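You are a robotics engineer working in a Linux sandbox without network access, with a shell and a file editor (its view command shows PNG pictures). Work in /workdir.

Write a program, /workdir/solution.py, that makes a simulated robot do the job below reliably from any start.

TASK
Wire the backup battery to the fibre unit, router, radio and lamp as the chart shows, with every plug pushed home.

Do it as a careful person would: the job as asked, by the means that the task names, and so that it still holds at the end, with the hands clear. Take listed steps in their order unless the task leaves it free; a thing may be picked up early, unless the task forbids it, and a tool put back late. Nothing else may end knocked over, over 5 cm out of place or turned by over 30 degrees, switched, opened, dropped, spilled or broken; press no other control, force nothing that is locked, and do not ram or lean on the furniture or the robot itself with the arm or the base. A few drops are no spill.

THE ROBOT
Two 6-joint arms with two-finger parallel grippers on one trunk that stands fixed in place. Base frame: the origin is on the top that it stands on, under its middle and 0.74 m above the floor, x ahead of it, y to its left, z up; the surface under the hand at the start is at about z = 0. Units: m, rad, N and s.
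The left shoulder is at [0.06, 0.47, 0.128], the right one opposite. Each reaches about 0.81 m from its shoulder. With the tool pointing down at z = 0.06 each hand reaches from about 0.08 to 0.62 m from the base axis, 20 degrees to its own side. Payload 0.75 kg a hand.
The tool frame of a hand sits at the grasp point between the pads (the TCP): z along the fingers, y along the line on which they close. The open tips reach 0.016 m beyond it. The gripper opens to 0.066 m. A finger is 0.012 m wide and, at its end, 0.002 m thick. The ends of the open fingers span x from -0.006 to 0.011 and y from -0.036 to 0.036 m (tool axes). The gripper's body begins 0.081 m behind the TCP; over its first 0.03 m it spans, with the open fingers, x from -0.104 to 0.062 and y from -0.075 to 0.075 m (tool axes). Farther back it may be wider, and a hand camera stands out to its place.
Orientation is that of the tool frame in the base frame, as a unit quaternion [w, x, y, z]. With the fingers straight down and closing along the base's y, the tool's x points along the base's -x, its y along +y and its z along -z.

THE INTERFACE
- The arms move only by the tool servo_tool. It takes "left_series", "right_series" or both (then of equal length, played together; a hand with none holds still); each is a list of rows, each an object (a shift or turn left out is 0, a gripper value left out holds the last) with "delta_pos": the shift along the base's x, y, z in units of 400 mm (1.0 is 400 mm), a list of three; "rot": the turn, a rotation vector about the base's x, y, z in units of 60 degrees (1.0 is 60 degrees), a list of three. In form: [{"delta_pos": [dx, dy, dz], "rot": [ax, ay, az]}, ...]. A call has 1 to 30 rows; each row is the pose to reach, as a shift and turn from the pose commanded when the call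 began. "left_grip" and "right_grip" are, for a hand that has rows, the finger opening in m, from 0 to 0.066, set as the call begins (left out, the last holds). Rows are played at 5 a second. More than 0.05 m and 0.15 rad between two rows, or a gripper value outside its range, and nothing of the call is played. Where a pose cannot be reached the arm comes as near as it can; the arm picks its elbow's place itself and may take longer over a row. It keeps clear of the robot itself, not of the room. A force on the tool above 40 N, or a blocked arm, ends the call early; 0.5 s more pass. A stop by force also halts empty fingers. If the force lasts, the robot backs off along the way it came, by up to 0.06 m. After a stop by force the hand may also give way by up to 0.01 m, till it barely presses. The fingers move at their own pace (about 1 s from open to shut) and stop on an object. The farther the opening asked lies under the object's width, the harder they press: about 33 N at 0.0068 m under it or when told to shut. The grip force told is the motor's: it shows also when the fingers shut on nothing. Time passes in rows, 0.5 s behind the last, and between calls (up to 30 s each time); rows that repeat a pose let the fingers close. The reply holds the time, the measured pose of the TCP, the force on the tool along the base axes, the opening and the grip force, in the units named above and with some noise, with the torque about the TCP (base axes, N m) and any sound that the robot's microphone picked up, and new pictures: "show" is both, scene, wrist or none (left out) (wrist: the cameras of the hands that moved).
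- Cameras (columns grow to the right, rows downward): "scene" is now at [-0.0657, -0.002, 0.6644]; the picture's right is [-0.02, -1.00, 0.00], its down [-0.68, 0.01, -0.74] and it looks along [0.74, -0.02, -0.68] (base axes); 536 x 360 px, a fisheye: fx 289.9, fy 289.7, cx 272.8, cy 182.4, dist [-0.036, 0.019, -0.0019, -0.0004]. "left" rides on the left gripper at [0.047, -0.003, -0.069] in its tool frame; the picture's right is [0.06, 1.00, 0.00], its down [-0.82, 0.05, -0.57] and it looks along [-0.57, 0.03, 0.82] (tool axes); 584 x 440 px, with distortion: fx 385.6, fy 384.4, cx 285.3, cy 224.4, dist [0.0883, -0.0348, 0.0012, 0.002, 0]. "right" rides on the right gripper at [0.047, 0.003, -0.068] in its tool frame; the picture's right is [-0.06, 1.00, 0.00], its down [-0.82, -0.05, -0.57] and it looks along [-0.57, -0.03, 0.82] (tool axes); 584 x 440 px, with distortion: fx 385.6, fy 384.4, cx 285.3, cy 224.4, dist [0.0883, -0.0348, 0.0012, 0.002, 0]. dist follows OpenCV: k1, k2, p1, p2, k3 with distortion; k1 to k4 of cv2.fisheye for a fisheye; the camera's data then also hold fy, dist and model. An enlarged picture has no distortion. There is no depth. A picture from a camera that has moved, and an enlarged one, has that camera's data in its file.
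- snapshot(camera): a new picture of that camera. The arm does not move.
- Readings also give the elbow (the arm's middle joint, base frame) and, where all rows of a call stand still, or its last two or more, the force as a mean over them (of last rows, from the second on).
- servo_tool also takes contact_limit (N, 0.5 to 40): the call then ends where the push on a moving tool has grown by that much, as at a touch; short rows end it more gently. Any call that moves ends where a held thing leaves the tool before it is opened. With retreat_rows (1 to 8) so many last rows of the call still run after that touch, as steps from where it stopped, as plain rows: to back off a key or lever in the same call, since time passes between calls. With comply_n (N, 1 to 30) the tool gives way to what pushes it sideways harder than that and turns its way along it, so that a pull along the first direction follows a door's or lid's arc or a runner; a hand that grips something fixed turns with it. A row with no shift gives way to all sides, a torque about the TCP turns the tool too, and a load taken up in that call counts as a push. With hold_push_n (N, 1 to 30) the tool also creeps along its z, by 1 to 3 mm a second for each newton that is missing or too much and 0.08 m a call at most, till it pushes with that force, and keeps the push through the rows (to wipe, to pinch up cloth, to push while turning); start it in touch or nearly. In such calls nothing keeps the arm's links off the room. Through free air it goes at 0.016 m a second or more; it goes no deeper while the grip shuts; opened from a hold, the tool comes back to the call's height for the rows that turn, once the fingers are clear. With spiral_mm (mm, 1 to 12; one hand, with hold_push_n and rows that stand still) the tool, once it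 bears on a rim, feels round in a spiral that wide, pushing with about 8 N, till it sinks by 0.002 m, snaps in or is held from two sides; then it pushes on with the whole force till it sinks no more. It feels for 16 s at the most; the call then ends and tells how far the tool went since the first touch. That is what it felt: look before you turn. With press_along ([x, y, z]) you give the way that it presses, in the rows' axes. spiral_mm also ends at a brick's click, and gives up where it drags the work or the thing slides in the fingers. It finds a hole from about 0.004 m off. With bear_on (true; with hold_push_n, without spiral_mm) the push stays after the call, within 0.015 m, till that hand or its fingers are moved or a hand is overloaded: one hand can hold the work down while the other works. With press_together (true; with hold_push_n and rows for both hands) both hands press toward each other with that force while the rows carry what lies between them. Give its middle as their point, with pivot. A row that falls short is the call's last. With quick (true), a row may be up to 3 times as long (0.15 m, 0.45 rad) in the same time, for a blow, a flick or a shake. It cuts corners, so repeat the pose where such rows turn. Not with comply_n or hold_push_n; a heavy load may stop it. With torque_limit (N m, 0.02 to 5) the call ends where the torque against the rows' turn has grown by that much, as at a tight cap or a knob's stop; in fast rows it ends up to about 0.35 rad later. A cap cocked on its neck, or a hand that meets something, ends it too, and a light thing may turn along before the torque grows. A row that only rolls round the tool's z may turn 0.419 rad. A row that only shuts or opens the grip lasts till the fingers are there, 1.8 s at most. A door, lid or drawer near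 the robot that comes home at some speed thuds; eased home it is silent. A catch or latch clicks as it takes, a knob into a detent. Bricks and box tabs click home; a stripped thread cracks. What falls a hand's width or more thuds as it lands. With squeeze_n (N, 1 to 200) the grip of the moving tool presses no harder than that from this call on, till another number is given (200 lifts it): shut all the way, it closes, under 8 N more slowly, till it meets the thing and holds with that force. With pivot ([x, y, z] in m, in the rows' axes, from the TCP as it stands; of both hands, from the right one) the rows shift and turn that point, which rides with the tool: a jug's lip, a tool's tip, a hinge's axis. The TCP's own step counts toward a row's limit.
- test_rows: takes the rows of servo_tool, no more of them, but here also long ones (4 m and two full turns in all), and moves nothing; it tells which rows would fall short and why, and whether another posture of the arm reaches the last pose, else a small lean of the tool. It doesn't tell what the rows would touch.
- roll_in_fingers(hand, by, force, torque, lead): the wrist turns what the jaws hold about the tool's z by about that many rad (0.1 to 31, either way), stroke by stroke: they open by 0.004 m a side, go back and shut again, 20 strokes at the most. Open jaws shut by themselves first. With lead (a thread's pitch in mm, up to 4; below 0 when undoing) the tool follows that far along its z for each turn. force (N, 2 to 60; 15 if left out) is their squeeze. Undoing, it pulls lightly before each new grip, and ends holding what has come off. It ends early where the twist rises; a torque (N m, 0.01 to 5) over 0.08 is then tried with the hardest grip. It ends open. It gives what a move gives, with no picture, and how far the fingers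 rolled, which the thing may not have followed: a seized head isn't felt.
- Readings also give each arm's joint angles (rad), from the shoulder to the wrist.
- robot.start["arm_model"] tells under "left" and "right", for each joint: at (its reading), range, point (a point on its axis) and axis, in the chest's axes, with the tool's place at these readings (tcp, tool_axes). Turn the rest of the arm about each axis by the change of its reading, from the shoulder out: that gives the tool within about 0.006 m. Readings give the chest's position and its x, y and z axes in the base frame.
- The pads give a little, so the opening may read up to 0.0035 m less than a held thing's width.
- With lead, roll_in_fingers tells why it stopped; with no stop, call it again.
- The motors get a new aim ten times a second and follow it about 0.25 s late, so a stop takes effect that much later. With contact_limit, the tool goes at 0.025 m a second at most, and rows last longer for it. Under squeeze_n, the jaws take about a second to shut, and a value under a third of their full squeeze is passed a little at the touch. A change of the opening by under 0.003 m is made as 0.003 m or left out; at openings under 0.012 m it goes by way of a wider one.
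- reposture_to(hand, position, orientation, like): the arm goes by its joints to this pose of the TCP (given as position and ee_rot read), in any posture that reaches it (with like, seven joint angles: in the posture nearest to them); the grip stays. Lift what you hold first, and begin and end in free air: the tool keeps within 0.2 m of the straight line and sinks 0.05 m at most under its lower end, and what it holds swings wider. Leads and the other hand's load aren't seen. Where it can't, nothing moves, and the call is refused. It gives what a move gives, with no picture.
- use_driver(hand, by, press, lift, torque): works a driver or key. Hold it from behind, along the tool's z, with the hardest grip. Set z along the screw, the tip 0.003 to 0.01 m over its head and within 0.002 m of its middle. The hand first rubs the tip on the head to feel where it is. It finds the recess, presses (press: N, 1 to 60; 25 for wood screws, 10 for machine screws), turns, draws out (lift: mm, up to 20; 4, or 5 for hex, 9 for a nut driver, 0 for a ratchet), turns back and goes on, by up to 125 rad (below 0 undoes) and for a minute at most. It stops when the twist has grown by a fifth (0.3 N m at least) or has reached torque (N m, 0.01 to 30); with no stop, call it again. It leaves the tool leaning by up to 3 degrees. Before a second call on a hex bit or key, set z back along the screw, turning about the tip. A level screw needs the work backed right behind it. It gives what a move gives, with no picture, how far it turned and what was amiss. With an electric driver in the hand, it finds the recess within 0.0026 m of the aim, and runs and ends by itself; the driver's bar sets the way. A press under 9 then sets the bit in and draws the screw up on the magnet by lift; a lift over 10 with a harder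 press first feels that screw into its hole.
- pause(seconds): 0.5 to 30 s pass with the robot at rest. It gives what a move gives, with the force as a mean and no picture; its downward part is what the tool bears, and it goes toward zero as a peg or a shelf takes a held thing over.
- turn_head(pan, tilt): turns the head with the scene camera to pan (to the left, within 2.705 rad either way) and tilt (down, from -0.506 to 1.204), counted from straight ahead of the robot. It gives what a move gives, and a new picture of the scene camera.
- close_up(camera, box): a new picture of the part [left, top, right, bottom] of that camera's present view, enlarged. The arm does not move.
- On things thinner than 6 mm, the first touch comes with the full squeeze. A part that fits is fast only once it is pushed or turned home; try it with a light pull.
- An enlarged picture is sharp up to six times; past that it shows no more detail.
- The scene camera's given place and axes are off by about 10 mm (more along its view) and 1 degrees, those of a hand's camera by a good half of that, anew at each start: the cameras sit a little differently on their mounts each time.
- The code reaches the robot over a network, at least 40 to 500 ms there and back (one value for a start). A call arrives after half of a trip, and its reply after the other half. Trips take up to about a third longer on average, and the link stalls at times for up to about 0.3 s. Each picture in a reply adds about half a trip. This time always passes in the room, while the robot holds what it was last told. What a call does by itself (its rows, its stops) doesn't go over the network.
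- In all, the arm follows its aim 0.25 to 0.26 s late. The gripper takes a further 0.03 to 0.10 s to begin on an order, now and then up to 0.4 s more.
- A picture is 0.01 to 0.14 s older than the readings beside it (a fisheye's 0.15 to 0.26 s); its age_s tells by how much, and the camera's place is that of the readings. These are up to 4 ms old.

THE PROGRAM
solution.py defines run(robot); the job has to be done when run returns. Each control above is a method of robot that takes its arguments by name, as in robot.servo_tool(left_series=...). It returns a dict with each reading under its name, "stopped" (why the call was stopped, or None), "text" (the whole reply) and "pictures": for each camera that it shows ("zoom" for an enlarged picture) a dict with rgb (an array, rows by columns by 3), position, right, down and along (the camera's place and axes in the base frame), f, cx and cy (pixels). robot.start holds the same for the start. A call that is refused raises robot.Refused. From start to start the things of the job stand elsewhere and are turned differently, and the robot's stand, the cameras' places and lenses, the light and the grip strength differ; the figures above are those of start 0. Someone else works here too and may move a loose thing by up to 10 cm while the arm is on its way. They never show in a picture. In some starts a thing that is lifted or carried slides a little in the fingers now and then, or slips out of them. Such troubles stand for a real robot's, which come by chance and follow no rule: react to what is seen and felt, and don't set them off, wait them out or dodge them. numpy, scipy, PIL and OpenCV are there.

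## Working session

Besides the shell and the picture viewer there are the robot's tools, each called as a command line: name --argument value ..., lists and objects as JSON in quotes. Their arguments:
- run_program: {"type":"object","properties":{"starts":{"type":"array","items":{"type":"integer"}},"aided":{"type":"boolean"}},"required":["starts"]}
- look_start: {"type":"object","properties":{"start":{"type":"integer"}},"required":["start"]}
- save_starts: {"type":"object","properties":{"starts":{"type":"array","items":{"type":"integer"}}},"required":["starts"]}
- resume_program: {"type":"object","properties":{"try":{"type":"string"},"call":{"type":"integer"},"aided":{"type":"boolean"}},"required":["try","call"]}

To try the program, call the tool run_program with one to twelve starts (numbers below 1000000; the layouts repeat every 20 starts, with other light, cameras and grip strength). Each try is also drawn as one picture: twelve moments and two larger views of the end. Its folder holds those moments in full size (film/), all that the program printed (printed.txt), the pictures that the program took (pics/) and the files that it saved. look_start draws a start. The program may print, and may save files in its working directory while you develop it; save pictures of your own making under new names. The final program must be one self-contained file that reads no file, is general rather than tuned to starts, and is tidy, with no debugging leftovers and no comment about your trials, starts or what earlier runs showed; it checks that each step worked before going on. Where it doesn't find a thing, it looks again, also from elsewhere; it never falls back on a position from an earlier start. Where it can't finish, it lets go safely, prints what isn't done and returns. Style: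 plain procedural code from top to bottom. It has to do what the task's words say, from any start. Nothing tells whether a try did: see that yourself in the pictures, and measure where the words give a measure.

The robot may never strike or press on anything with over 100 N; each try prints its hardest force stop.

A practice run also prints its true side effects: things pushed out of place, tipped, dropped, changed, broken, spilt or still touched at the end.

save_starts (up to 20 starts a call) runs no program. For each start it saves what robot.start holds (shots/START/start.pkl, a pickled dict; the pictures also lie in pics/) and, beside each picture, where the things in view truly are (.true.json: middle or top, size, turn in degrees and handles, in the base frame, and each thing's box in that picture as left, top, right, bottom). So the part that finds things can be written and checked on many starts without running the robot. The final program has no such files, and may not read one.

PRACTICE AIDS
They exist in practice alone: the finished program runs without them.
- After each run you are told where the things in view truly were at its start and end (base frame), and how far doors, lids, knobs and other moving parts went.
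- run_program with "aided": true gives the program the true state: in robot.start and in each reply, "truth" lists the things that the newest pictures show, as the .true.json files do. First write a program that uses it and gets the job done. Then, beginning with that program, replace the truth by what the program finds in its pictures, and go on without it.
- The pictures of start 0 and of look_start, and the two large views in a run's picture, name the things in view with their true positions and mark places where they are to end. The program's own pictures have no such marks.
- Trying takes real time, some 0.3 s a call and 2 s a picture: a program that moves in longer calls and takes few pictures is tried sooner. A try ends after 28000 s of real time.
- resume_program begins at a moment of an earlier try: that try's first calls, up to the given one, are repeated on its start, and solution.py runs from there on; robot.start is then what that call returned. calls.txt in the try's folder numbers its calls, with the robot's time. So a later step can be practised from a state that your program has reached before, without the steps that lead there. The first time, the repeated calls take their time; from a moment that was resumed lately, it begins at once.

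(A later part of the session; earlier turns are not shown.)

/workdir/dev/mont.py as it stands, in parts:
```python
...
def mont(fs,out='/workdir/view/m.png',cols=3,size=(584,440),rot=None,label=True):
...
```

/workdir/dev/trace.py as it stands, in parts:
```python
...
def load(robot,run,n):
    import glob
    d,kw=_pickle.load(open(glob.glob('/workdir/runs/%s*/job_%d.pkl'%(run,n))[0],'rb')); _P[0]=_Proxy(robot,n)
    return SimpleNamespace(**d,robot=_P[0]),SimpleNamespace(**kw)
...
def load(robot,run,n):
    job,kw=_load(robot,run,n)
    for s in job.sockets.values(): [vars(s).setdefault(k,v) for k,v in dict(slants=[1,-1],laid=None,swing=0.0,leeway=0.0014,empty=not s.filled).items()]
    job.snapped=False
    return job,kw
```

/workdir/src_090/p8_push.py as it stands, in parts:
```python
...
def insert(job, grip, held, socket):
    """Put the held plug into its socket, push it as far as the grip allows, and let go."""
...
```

run_program --starts '[230,231,232,233,234,235,237,238,239,248,256,262]'

```text
start 230: the program ran to its end; ended at 1409 s after 820 calls; force stops 4, the hardest at 40 N; side effects: none; picture: runs/091_start230/film.png
truly, at the start (base frame, m): yellow lead middle [0.444, -0.042, 0.003]; yellow round plug middle [0.43, 0.203, 0.006], turned 3.0 degrees; yellow round plug middle [0.457, -0.288, 0.006], turned -177.0 degrees; blue lead middle [0.538, 0.139, 0.003]; blue round plug middle [0.574, 0.382, 0.006], turned -9.0 degrees; blue round plug middle [0.524, -0.107, 0.006], turned -177.0 degrees; white lead middle [0.578, 0.025, 0.003]; white flat plug middle [0.582, -0.221, 0.005], turned -179.0 degrees; white small flat plug middle [0.574, 0.269, 0.005], turned 1.0 degrees; orange lead middle [0.492, 0.052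, 0.003]; orange flat plug middle [0.483, -0.193, 0.005], turned 179.0 degrees; orange round plug middle [0.501, 0.298, 0.006], turned -2.0 degrees
truly, at the end (base frame, m): yellow lead middle [0.431, -0.158, 0.017]; yellow round plug middle [0.329, -0.045, 0.042], turned 90.0 degrees; yellow round plug middle [0.329, -0.32, 0.042], turned 89.0 degrees; blue lead middle [0.453, -0.077, 0.019]; blue round plug middle [0.33, 0.005, 0.042], turned 90.0 degrees; blue round plug middle [0.329, -0.175, 0.042], turned 90.0 degrees; white lead middle [0.451, 0.125, 0.019]; white flat plug middle [0.33, 0.055, 0.042], turned 91.0 degrees; white small flat plug middle [0.331, 0.231, 0.042], turned 92.0 degrees; orange lead middle [0.428, 0.215, 0.017]; orange flat plug middle [0.33, 0.105, 0.042], turned 90.0 degrees; orange round plug middle [0.329, 0.375, 0.042], turned 90.0 degrees
Setback: the orange plug sits badly in the fingers
All eight plugs are home.

start 231: the program ran to its end; ended at 1231 s after 769 calls; force stops 0; side effects: none; picture: runs/091_start231/film.png
truly, at the start (base frame, m): yellow lead middle [0.329, -0.004, 0.003]; yellow round plug middle [0.297, 0.239, 0.006], turned 8.0 degrees; yellow round plug middle [0.362, -0.248, 0.006], turned -172.0 degrees; blue lead middle [0.44, -0.128, 0.003]; blue round plug middle [0.432, 0.118, 0.006], turned 2.0 degrees; blue round plug middle [0.448, -0.374, 0.006], turned -178.0 degrees; white lead middle [0.527, -0.061, 0.003]; white flat plug middle [0.54, -0.306, 0.005], turned -177.0 degrees; white small flat plug middle [0.514, 0.183, 0.005], turned 3.0 degrees; orange lead middle [0.409, 0.109, 0.003]; orange flat plug middle [0.391, -0.135, 0.005], turned 176.0 degrees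; orange round plug middle [0.428, 0.354, 0.006], turned -4.0 degrees
truly, at the end (base frame, m): yellow lead middle [0.386, -0.218, 0.018]; yellow round plug middle [0.279, -0.095, 0.042], turned 90.0 degrees; yellow round plug middle [0.279, -0.37, 0.042], turned 90.0 degrees; blue lead middle [0.404, -0.129, 0.019]; blue round plug middle [0.279, -0.045, 0.042], turned 90.0 degrees; white lead middle [0.402, 0.079, 0.02]; white flat plug middle [0.28, 0.006, 0.043], turned 92.0 degrees; white small flat plug middle [0.281, 0.18, 0.042], turned 91.0 degrees; orange lead middle [0.381, 0.165, 0.019]; orange flat plug middle [0.28, 0.055, 0.042], turned 89.0 degrees; orange round plug middle [0.279, 0.325, 0.042], turned 90.0 degrees
All eight plugs are home.

start 232: the program ran to its end; ended at 1936 s after 1058 calls; force stops 3, the hardest at 40 N; side effects: none; picture: runs/091_start232/film.png
truly, at the start (base frame, m): yellow lead middle [0.325, 0.105, 0.003]; yellow round plug middle [0.346, 0.348, 0.006], turned -3.0 degrees; yellow round plug middle [0.304, -0.138, 0.006], turned 171.0 degrees; blue lead middle [0.427, -0.101, 0.003]; blue round plug middle [0.433, 0.145, 0.006], turned -1.0 degrees; blue round plug middle [0.422, -0.347, 0.006], turned 179.0 degrees; white lead middle [0.482, 0.023, 0.003]; white flat plug middle [0.506, -0.221, 0.005], turned -174.0 degrees; white small flat plug middle [0.459, 0.266, 0.005], turned 6.0 degrees; orange lead middle [0.354, -0.032, 0.003]; orange flat plug middle [0.305, -0.27, 0.005], turned 169.0 degrees; orange round plug middle [0.393, 0.208, 0.006], turned -8.0 degrees
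truly, at the end (base frame, m): yellow lead middle [0.385, -0.171, 0.018]; yellow round plug middle [0.28, -0.045, 0.042], turned 89.0 degrees; blue lead middle [0.403, -0.074, 0.019]; blue round plug middle [0.28, 0.005, 0.041], turned 94.0 degrees; blue round plug middle [0.279, -0.175, 0.042], turned 88.0 degrees; white lead middle [0.395, 0.129, 0.018]; white flat plug middle [0.28, 0.055, 0.043], turned 90.0 degrees; orange lead middle [0.391, 0.229, 0.022]; orange round plug middle [0.279, 0.375, 0.042], turned 90.0 degrees
Setback: the blue plug cannot be taken this way
Setback: the blue plug cannot be taken this way
Setback: the white plug only hangs by its tip
Setback: the white plug only hangs by its tip
All eight plugs are home.

start 233: the program ran to its end; ended at 1017 s after 678 calls; force stops 1, the hardest at 40 N; side effects: none; picture: runs/091_start233/film.png
truly, at the start (base frame, m): yellow lead middle [0.327, 0.06, 0.003]; yellow round plug middle [0.315, 0.306, 0.006], turned 3.0 degrees; yellow round plug middle [0.34, -0.185, 0.006], turned -177.0 degrees; blue lead middle [0.447, -0.085, 0.003]; blue round plug middle [0.468, 0.16, 0.006], turned -5.0 degrees; blue round plug middle [0.426, -0.33, 0.006], turned 175.0 degrees; white lead middle [0.52, -0.004, 0.003]; white flat plug middle [0.49, -0.247, 0.005], turned 173.0 degrees; white small flat plug middle [0.551, 0.239, 0.005], turned -7.0 degrees; orange lead middle [0.384, -0.09, 0.003]; orange flat plug middle [0.369, -0.336, 0.005], turned 177.0 degrees; orange round plug middle [0.399, 0.155, 0.006], turned -3.0 degrees
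truly, at the end (base frame, m): yellow lead middle [0.392, -0.23, 0.019]; yellow round plug middle [0.279, -0.095, 0.042], turned 90.0 degrees; yellow round plug middle [0.279, -0.37, 0.042], turned 89.0 degrees; blue lead middle [0.404, -0.133, 0.02]; blue round plug middle [0.28, -0.045, 0.042], turned 90.0 degrees; blue round plug middle [0.279, -0.225, 0.042], turned 89.0 degrees; white lead middle [0.4, 0.075, 0.019]; white flat plug middle [0.28, 0.005, 0.042], turned 89.0 degrees; white small flat plug middle [0.281, 0.181, 0.042], turned 93.0 degrees; orange lead middle [0.377, 0.165, 0.018]; orange flat plug middle [0.28, 0.055, 0.042], turned 89.0 degrees; orange round plug middle [0.279, 0.325, 0.042], turned 91.0 degrees
All eight plugs are home.

start 234: the program ran to its end; ended at 1131 s after 704 calls; force stops 2, the hardest at 40 N; side effects: none; picture: runs/091_start234/film.png
truly, at the start (base frame, m): yellow lead middle [0.409, -0.06, 0.003]; yellow round plug middle [0.41, 0.186, 0.006], turned 6.0 degrees; yellow round plug middle [0.39, -0.306, 0.006], turned 175.0 degrees; blue lead middle [0.551, -0.024, 0.003]; blue round plug middle [0.526, 0.22, 0.007], turned 6.0 degrees; blue round plug middle [0.575, -0.269, 0.006], turned -174.0 degrees; white lead middle [0.513, 0.035, 0.003]; white flat plug middle [0.449, -0.202, 0.005], turned 165.0 degrees; white small flat plug middle [0.577, 0.27, 0.005], turned -15.0 degrees; orange lead middle [0.429, 0.194, 0.003]; orange flat plug middle [0.48, -0.046, 0.005], turned -168.0 degrees; orange round plug middle [0.379, 0.434, 0.006], turned 12.0 degrees
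truly, at the end (base frame, m): yellow lead middle [0.433, -0.159, 0.017]; yellow round plug middle [0.329, -0.045, 0.042], turned 90.0 degrees; yellow round plug middle [0.329, -0.32, 0.042], turned 90.0 degrees; blue lead middle [0.454, -0.081, 0.019]; blue round plug middle [0.329, -0.175, 0.042], turned 90.0 degrees; white lead middle [0.448, 0.119, 0.019]; orange lead middle [0.44, 0.227, 0.021]; orange round plug middle [0.329, 0.375, 0.042], turned 90.0 degrees
All eight plugs are home.

start 235: the program ran to its end; ended at 1030 s after 718 calls; force stops 0; side effects: none; picture: runs/091_start235/film.png
truly, at the start (base frame, m): yellow lead middle [0.37, -0.092, 0.003]; yellow round plug middle [0.353, 0.153, 0.006], turned 4.0 degrees; yellow round plug middle [0.388, -0.337, 0.006], turned -176.0 degrees; blue lead middle [0.461, -0.094, 0.003]; blue round plug middle [0.471, 0.151, 0.006], turned -2.0 degrees; blue round plug middle [0.451, -0.34, 0.006], turned 178.0 degrees; white lead middle [0.514, 0.067, 0.003]; white flat plug middle [0.534, -0.178, 0.005], turned -175.0 degrees; white small flat plug middle [0.494, 0.31, 0.005], turned 5.0 degrees; orange lead middle [0.383, 0.119, 0.003]; orange flat plug middle [0.396, -0.127, 0.005], turned -177.0 degrees; orange round plug middle [0.37, 0.364, 0.006], turned 3.0 degrees
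truly, at the end (base frame, m): yellow lead middle [0.385, -0.218, 0.017]; yellow round plug middle [0.279, -0.095, 0.042], turned 90.0 degrees; yellow round plug middle [0.279, -0.37, 0.042], turned 89.0 degrees; blue lead middle [0.403, -0.127, 0.019]; blue round plug middle [0.279, -0.045, 0.042], turned 90.0 degrees; white lead middle [0.399, 0.07, 0.019]; white flat plug middle [0.28, 0.004, 0.042], turned 88.0 degrees; white small flat plug middle [0.281, 0.181, 0.042], turned 92.0 degrees; orange lead middle [0.381, 0.165, 0.019]; orange flat plug middle [0.28, 0.055, 0.042], turned 89.0 degrees; orange round plug middle [0.279, 0.325, 0.042], turned 90.0 degrees
All eight plugs are home.

start 237: the program ran to its end; ended at 1090 s after 720 calls; force stops 3, the hardest at 40 N; side effects: none; picture: runs/091_start237/film.png
truly, at the start (base frame, m): yellow lead middle [0.38, 0.091, 0.003]; yellow round plug middle [0.395, 0.336, 0.006], turned -4.0 degrees; yellow round plug middle [0.364, -0.154, 0.006], turned 176.0 degrees; blue lead middle [0.455, -0.106, 0.003]; blue round plug middle [0.421, 0.137, 0.006], turned 8.0 degrees; blue round plug middle [0.489, -0.35, 0.006], turned -172.0 degrees; white lead middle [0.52, -0.026, 0.003]; white flat plug middle [0.463, -0.264, 0.006], turned 165.0 degrees; white small flat plug middle [0.575, 0.212, 0.005], turned -13.0 degrees; orange lead middle [0.462, 0.063, 0.003]; orange flat plug middle [0.452, -0.182, 0.006], turned -179.0 degrees; orange round plug middle [0.474, 0.309, 0.006], turned -3.0 degrees
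truly, at the end (base frame, m): yellow lead middle [0.414, -0.139, 0.019]; yellow round plug middle [0.33, -0.044, 0.041], turned 92.0 degrees; yellow round plug middle [0.329, -0.32, 0.042], turned 89.0 degrees; blue lead middle [0.446, -0.079, 0.02]; blue round plug middle [0.33, 0.004, 0.042], turned 88.0 degrees; blue round plug middle [0.329, -0.175, 0.042], turned 91.0 degrees; white lead middle [0.45, 0.122, 0.019]; white flat plug middle [0.33, 0.055, 0.042], turned 89.0 degrees; orange lead middle [0.441, 0.228, 0.021]; orange round plug middle [0.329, 0.375, 0.042], turned 90.0 degrees
All eight plugs are home.

start 238: the program ran to its end; ended at 1108 s after 693 calls; force stops 0; side effects: none; picture: runs/091_start238/film.png
truly, at the start (base frame, m): yellow lead middle [0.345, 0.13, 0.003]; yellow round plug middle [0.339, 0.376, 0.006], turned 2.0 degrees; yellow round plug middle [0.351, -0.115, 0.006], turned -178.0 degrees; blue lead middle [0.492, -0.051, 0.003]; blue round plug middle [0.469, 0.189, 0.006], turned -4.0 degrees; blue round plug middle [0.544, -0.291, 0.006], turned -167.0 degrees; white lead middle [0.51, 0.167, 0.003]; white flat plug middle [0.56, -0.073, 0.005], turned -168.0 degrees; white small flat plug middle [0.46, 0.406, 0.005], turned 12.0 degrees; orange lead middle [0.409, 0.024, 0.003]; orange flat plug middle [0.379, -0.219, 0.005], turned 173.0 degrees; orange round plug middle [0.441, 0.268, 0.006], turned -8.0 degrees
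truly, at the end (base frame, m): yellow lead middle [0.385, -0.17, 0.016]; yellow round plug middle [0.28, -0.045, 0.042], turned 90.0 degrees; blue lead middle [0.403, -0.08, 0.019]; blue round plug middle [0.279, 0.005, 0.042], turned 90.0 degrees; white lead middle [0.396, 0.115, 0.019]; white flat plug middle [0.28, 0.054, 0.042], turned 88.0 degrees; orange lead middle [0.391, 0.229, 0.021]; orange flat plug middle [0.28, 0.106, 0.042], turned 91.0 degrees; orange round plug middle [0.279, 0.375, 0.042], turned 90.0 degrees
Setback: the left arm stopped: stopped in row 5 (left hand): the held thing left the tool; the commanded pose is now the measured one
All eight plugs are home.

start 239: the program ran to its end; ended at 1072 s after 726 calls; force stops 2, the hardest at 40 N; side effects: none; picture: runs/091_start239/film.png
truly, at the start (base frame, m): yellow lead middle [0.36, -0.04, 0.003]; yellow round plug middle [0.375, 0.205, 0.006], turned -3.0 degrees; yellow round plug middle [0.346, -0.286, 0.006], turned 177.0 degrees; blue lead middle [0.558, 0.037, 0.003]; blue round plug middle [0.618, 0.273, 0.007], turned -18.0 degrees; blue round plug middle [0.518, -0.205, 0.006], turned 169.0 degrees; white lead middle [0.599, 0.118, 0.003]; white flat plug middle [0.583, -0.125, 0.005], turned 177.0 degrees; orange lead middle [0.456, -0.033, 0.003]; orange flat plug middle [0.47, -0.278, 0.005], turned -177.0 degrees; orange round plug middle [0.443, 0.212, 0.006], turned 3.0 degrees
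truly, at the end (base frame, m): yellow lead middle [0.439, -0.172, 0.017]; yellow round plug middle [0.329, -0.045, 0.042], turned 90.0 degrees; yellow round plug middle [0.329, -0.32, 0.042], turned 89.0 degrees; blue lead middle [0.453, -0.076, 0.019]; blue round plug middle [0.329, 0.005, 0.042], turned 90.0 degrees; blue round plug middle [0.329, -0.175, 0.042], turned 90.0 degrees; white lead middle [0.45, 0.124, 0.018]; white small flat plug middle [0.331, 0.231, 0.042], turned 92.0 degrees; orange lead middle [0.43, 0.214, 0.019]; orange flat plug middle [0.33, 0.105, 0.042], turned 89.0 degrees; orange round plug middle [0.329, 0.375, 0.042], turned 90.0 degrees
All eight plugs are home.

start 248: the program ran to its end; ended at 1099 s after 741 calls; force stops 2, the hardest at 40 N; side effects: none; picture: runs/091_start248/film.png
truly, at the start (base frame, m): yellow lead middle [0.359, -0.054, 0.003]; yellow round plug middle [0.369, 0.192, 0.006], turned -2.0 degrees; yellow round plug middle [0.35, -0.299, 0.006], turned 178.0 degrees; blue lead middle [0.409, -0.092, 0.003]; blue round plug middle [0.426, 0.153, 0.006], turned -4.0 degrees; blue round plug middle [0.392, -0.337, 0.006], turned 176.0 degrees; white lead middle [0.488, -0.021, 0.003]; white flat plug middle [0.534, -0.261, 0.005], turned -168.0 degrees; white small flat plug middle [0.434, 0.216, 0.005], turned 8.0 degrees; orange lead middle [0.497, 0.161, 0.003]; orange flat plug middle [0.422, -0.06, 0.005], turned 155.0 degrees; orange round plug middle [0.489, 0.401, 0.006], turned 9.0 degrees
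truly, at the end (base frame, m): yellow lead middle [0.429, -0.16, 0.017]; yellow round plug middle [0.33, -0.045, 0.042], turned 90.0 degrees; blue lead middle [0.444, -0.116, 0.02]; blue round plug middle [0.33, 0.005, 0.042], turned 90.0 degrees; blue round plug middle [0.329, -0.175, 0.042], turned 89.0 degrees; white lead middle [0.452, 0.132, 0.019]; white flat plug middle [0.33, 0.055, 0.042], turned 89.0 degrees; orange lead middle [0.441, 0.229, 0.023]; orange flat plug middle [0.33, 0.105, 0.042], turned 90.0 degrees; orange round plug middle [0.329, 0.375, 0.042], turned 89.0 degrees
Setback: the white plug cannot be taken this way
All eight plugs are home.

start 256: the program ran to its end; ended at 1374 s after 795 calls; force stops 2, the hardest at 40 N; side effects: none; picture: runs/091_start256/film.png
truly, at the start (base frame, m): yellow lead middle [0.364, -0.1, 0.003]; yellow round plug middle [0.377, 0.146, 0.006], turned -3.0 degrees; yellow round plug middle [0.35, -0.345, 0.006], turned 177.0 degrees; blue lead middle [0.481, 0.065, 0.003]; blue round plug middle [0.467, 0.31, 0.006], turned 3.0 degrees; blue round plug middle [0.496, -0.18, 0.006], turned -177.0 degrees; white lead middle [0.553, 0.092, 0.003]; white flat plug middle [0.553, -0.154, 0.005], turned -180.0 degrees; white small flat plug middle [0.553, 0.336, 0.005], turned 0.0 degrees; orange lead middle [0.312, -0.073, 0.003]; orange flat plug middle [0.307, -0.319, 0.005], turned 179.0 degrees; orange round plug middle [0.318, 0.172, 0.006], turned -1.0 degrees
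truly, at the end (base frame, m): yellow lead middle [0.391, -0.235, 0.02]; yellow round plug middle [0.279, -0.37, 0.043], turned 93.0 degrees; blue lead middle [0.403, -0.125, 0.02]; white lead middle [0.4, 0.076, 0.019]; white small flat plug middle [0.281, 0.181, 0.042], turned 92.0 degrees; orange lead middle [0.38, 0.166, 0.019]; orange flat plug middle [0.28, 0.055, 0.042], turned 89.0 degrees; orange round plug middle [0.279, 0.325, 0.042], turned 91.0 degrees
All eight plugs are home.

start 262: the program ran to its end; ended at 1463 s after 900 calls; force stops 1, the hardest at 40 N; side effects: none; picture: runs/091_start262/film.png
truly, at the start (base frame, m): yellow lead middle [0.389, -0.006, 0.003]; yellow round plug middle [0.445, 0.232, 0.006], turned -14.0 degrees; yellow round plug middle [0.351, -0.249, 0.006], turned 171.0 degrees; blue lead middle [0.4, 0.02, 0.004]; blue round plug middle [0.356, 0.257, 0.006], turned 7.0 degrees; blue round plug middle [0.385, -0.208, 0.006], turned 152.0 degrees; white lead middle [0.56, -0.055, 0.003]; white flat plug middle [0.547, -0.301, 0.005], turned 177.0 degrees; white small flat plug middle [0.573, 0.189, 0.005], turned -3.0 degrees; orange lead middle [0.471, -0.139, 0.003]; orange flat plug middle [0.496, -0.379, 0.005], turned 180.0 degrees; orange round plug middle [0.478, 0.097, 0.006], turned -14.0 degrees
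truly, at the end (base frame, m): yellow lead middle [0.408, -0.231, 0.018]; yellow round plug middle [0.33, -0.144, 0.042], turned 93.0 degrees; yellow round plug middle [0.33, -0.419, 0.042], turned 94.0 degrees; blue lead middle [0.403, -0.149, 0.025]; blue round plug middle [0.329, -0.095, 0.042], turned -90.0 degrees; blue round plug middle [0.329, -0.275, 0.042], turned -90.0 degrees; white lead middle [0.452, 0.034, 0.017]; white flat plug middle [0.33, -0.045, 0.042], turned 89.0 degrees; orange lead middle [0.438, 0.122, 0.025]; orange flat plug middle [0.33, 0.005, 0.042], turned -89.0 degrees; orange round plug middle [0.329, 0.275, 0.042], turned -90.0 degrees
Setback: the orange plug is no longer where it was
Setback: the orange plug is no longer where it was
Setback: the orange plug is no longer where it was
All eight plugs are home.
```

```bash
cd /workdir && cp solution.py dev/solution_091.py; ls runs/091_start234/pics | tail -40 | tr '\n' ' '; tail -40 runs/091_start234/calls.txt | awk '{printf "%s:%s ",$1,$4}'; cat runs/091_start234/pics/$(ls runs/091_start234/pics | grep json | tail -1); cat dev/mont.py
```

```text
721_zoom.json 721_zoom.png 722_zoom.json 722_zoom.png 729_zoom.json 729_zoom.png 730_zoom.json 730_zoom.png 731_zoom.json 731_zoom.png 733_zoom.json 733_zoom.png 734_zoom.json 734_zoom.png 736_zoom.json 736_zoom.png 737_zoom.json 737_zoom.png 738_zoom.json 738_zoom.png 740_zoom.json 740_zoom.png 741_zoom.json 741_zoom.png 747_zoom.json 747_zoom.png 748_zoom.json 748_zoom.png 750_zoom.json 750_zoom.png 751_zoom.json 751_zoom.png 753_zoom.json 753_zoom.png 754_zoom.json 754_zoom.png 756_zoom.json 756_zoom.png 757_zoom.json 757_zoom.png 665:close_up 666:servo_tool 667:servo_tool 668:reposture_to 669:servo_tool 670:servo_tool 671:close_up 672:close_up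 673:close_up 674:servo_tool 675:close_up 676:close_up 677:servo_tool 678:close_up 679:close_up 680:close_up 681:servo_tool 682:close_up 683:close_up 684:servo_tool 685:servo_tool 686:reposture_to 687:servo_tool 688:servo_tool 689:close_up 690:close_up 691:servo_tool 692:close_up 693:close_up 694:servo_tool 695:close_up 696:close_up 697:servo_tool 698:close_up 699:close_up 700:servo_tool 701:servo_tool 702:reposture_to 703:servo_tool 704:reposture_to {"position": [0.4213, 0.3771, 0.1297], "right": [0.0092, -0.9994, -0.0336], "down": [-0.633, -0.0318, 0.7734], "along": [-0.7741, 0.0141, -0.6329], "f": 2142.6, "cx": 254.4, "cy": 323.3, "age_s": 0.015}import cv2,numpy as np,sys
def mont(fs,out='/workdir/view/m.png',cols=3,size=(584,440),rot=None,label=True):
    ims=[]
    for f in fs:
        im=cv2.imread(f) if isinstance(f,str) else f
        if rot is not None: im=cv2.rotate(im,rot)
        s=min(size[0]/im.shape[1],size[1]/im.shape[0])
        im=cv2.resize(im,(int(im.shape[1]*s),int(im.shape[0]*s)),interpolation=cv2.INTER_AREA if s<1 else cv2.INTER_CUBIC)
        c=np.zeros((size[1],size[0],3),np.uint8); c[:im.shape[0],:im.shape[1]]=im
        if label and isinstance(f,str):
            p=f.split('/'); t=(p[-3].split('_')[-1]+' ' if len(p)>2 else '')+p[-1][:-4]
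            cv2.putText(c,t,(3,14),0,0.5,(0,0,0),3); cv2.putText(c,t,(3,14),0,0.5,(0,255,255),1)
        ims.append(c)
    while len(ims)%cols: ims.append(np.zeros_like(ims[0]))
    cv2.imwrite(out,np.vstack([np.hstack(ims[i:i+cols]) for i in range(0,len(ims),cols)]))
if __name__=='__main__':
    a=sys.argv[1:]; cols=3; size=(584,440); out='/workdir/view/m.png'
    while a[0].startswith('-'):
        if a[0]=='-c': cols=int(a[1])
        if a[0]=='-s': size=tuple(map(int,a[1].split('x')))
        if a[0]=='-o': out=a[1]
        a=a[2:]
    mont(a,out,cols,size)
```

```bash
cd /workdir && cat > dev/fin.py <<'E'
# last close-up of each of the last eight inspections, one row per try
import sys,glob,json,cv2,numpy as np
sys.path.insert(0,'/workdir/dev')
from mont import mont
ims=[]
for run in sys.argv[2:]:
    fs=sorted(glob.glob('/workdir/runs/%s/pics/*_zoom.json'%run),key=lambda f:int(f.split('/')[-1].split('_')[0]))
    row=[]; last=None
    for f in fs[::-1]:
        p=np.array(json.load(open(f))['position'])
        if last is None or abs(p[1]-last[1])>0.015 :
            last=p; im=cv2.resize(cv2.imread(f[:-4]+'png'),(240,180),interpolation=cv2.INTER_AREA)
            s='%s y%.2f'%(run[-3:],p[1]); cv2.putText(im,s,(3,14),0,0.45,(0,0,0),3); cv2.putText(im,s,(3,14),0,0.45,(0,255,255),1)
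            row.insert(0,im)
            if len(row)==8: break
    ims+=row
mont(ims,out='/workdir/view/'+sys.argv[1],cols=8,size=(240,180))
E
python3 dev/fin.py finA.png 091_start{230,231,232,233,234,235}; python3 dev/fin.py finB.png 091_start{237,238,239,248,256,262}
```

```text
(no output)
```

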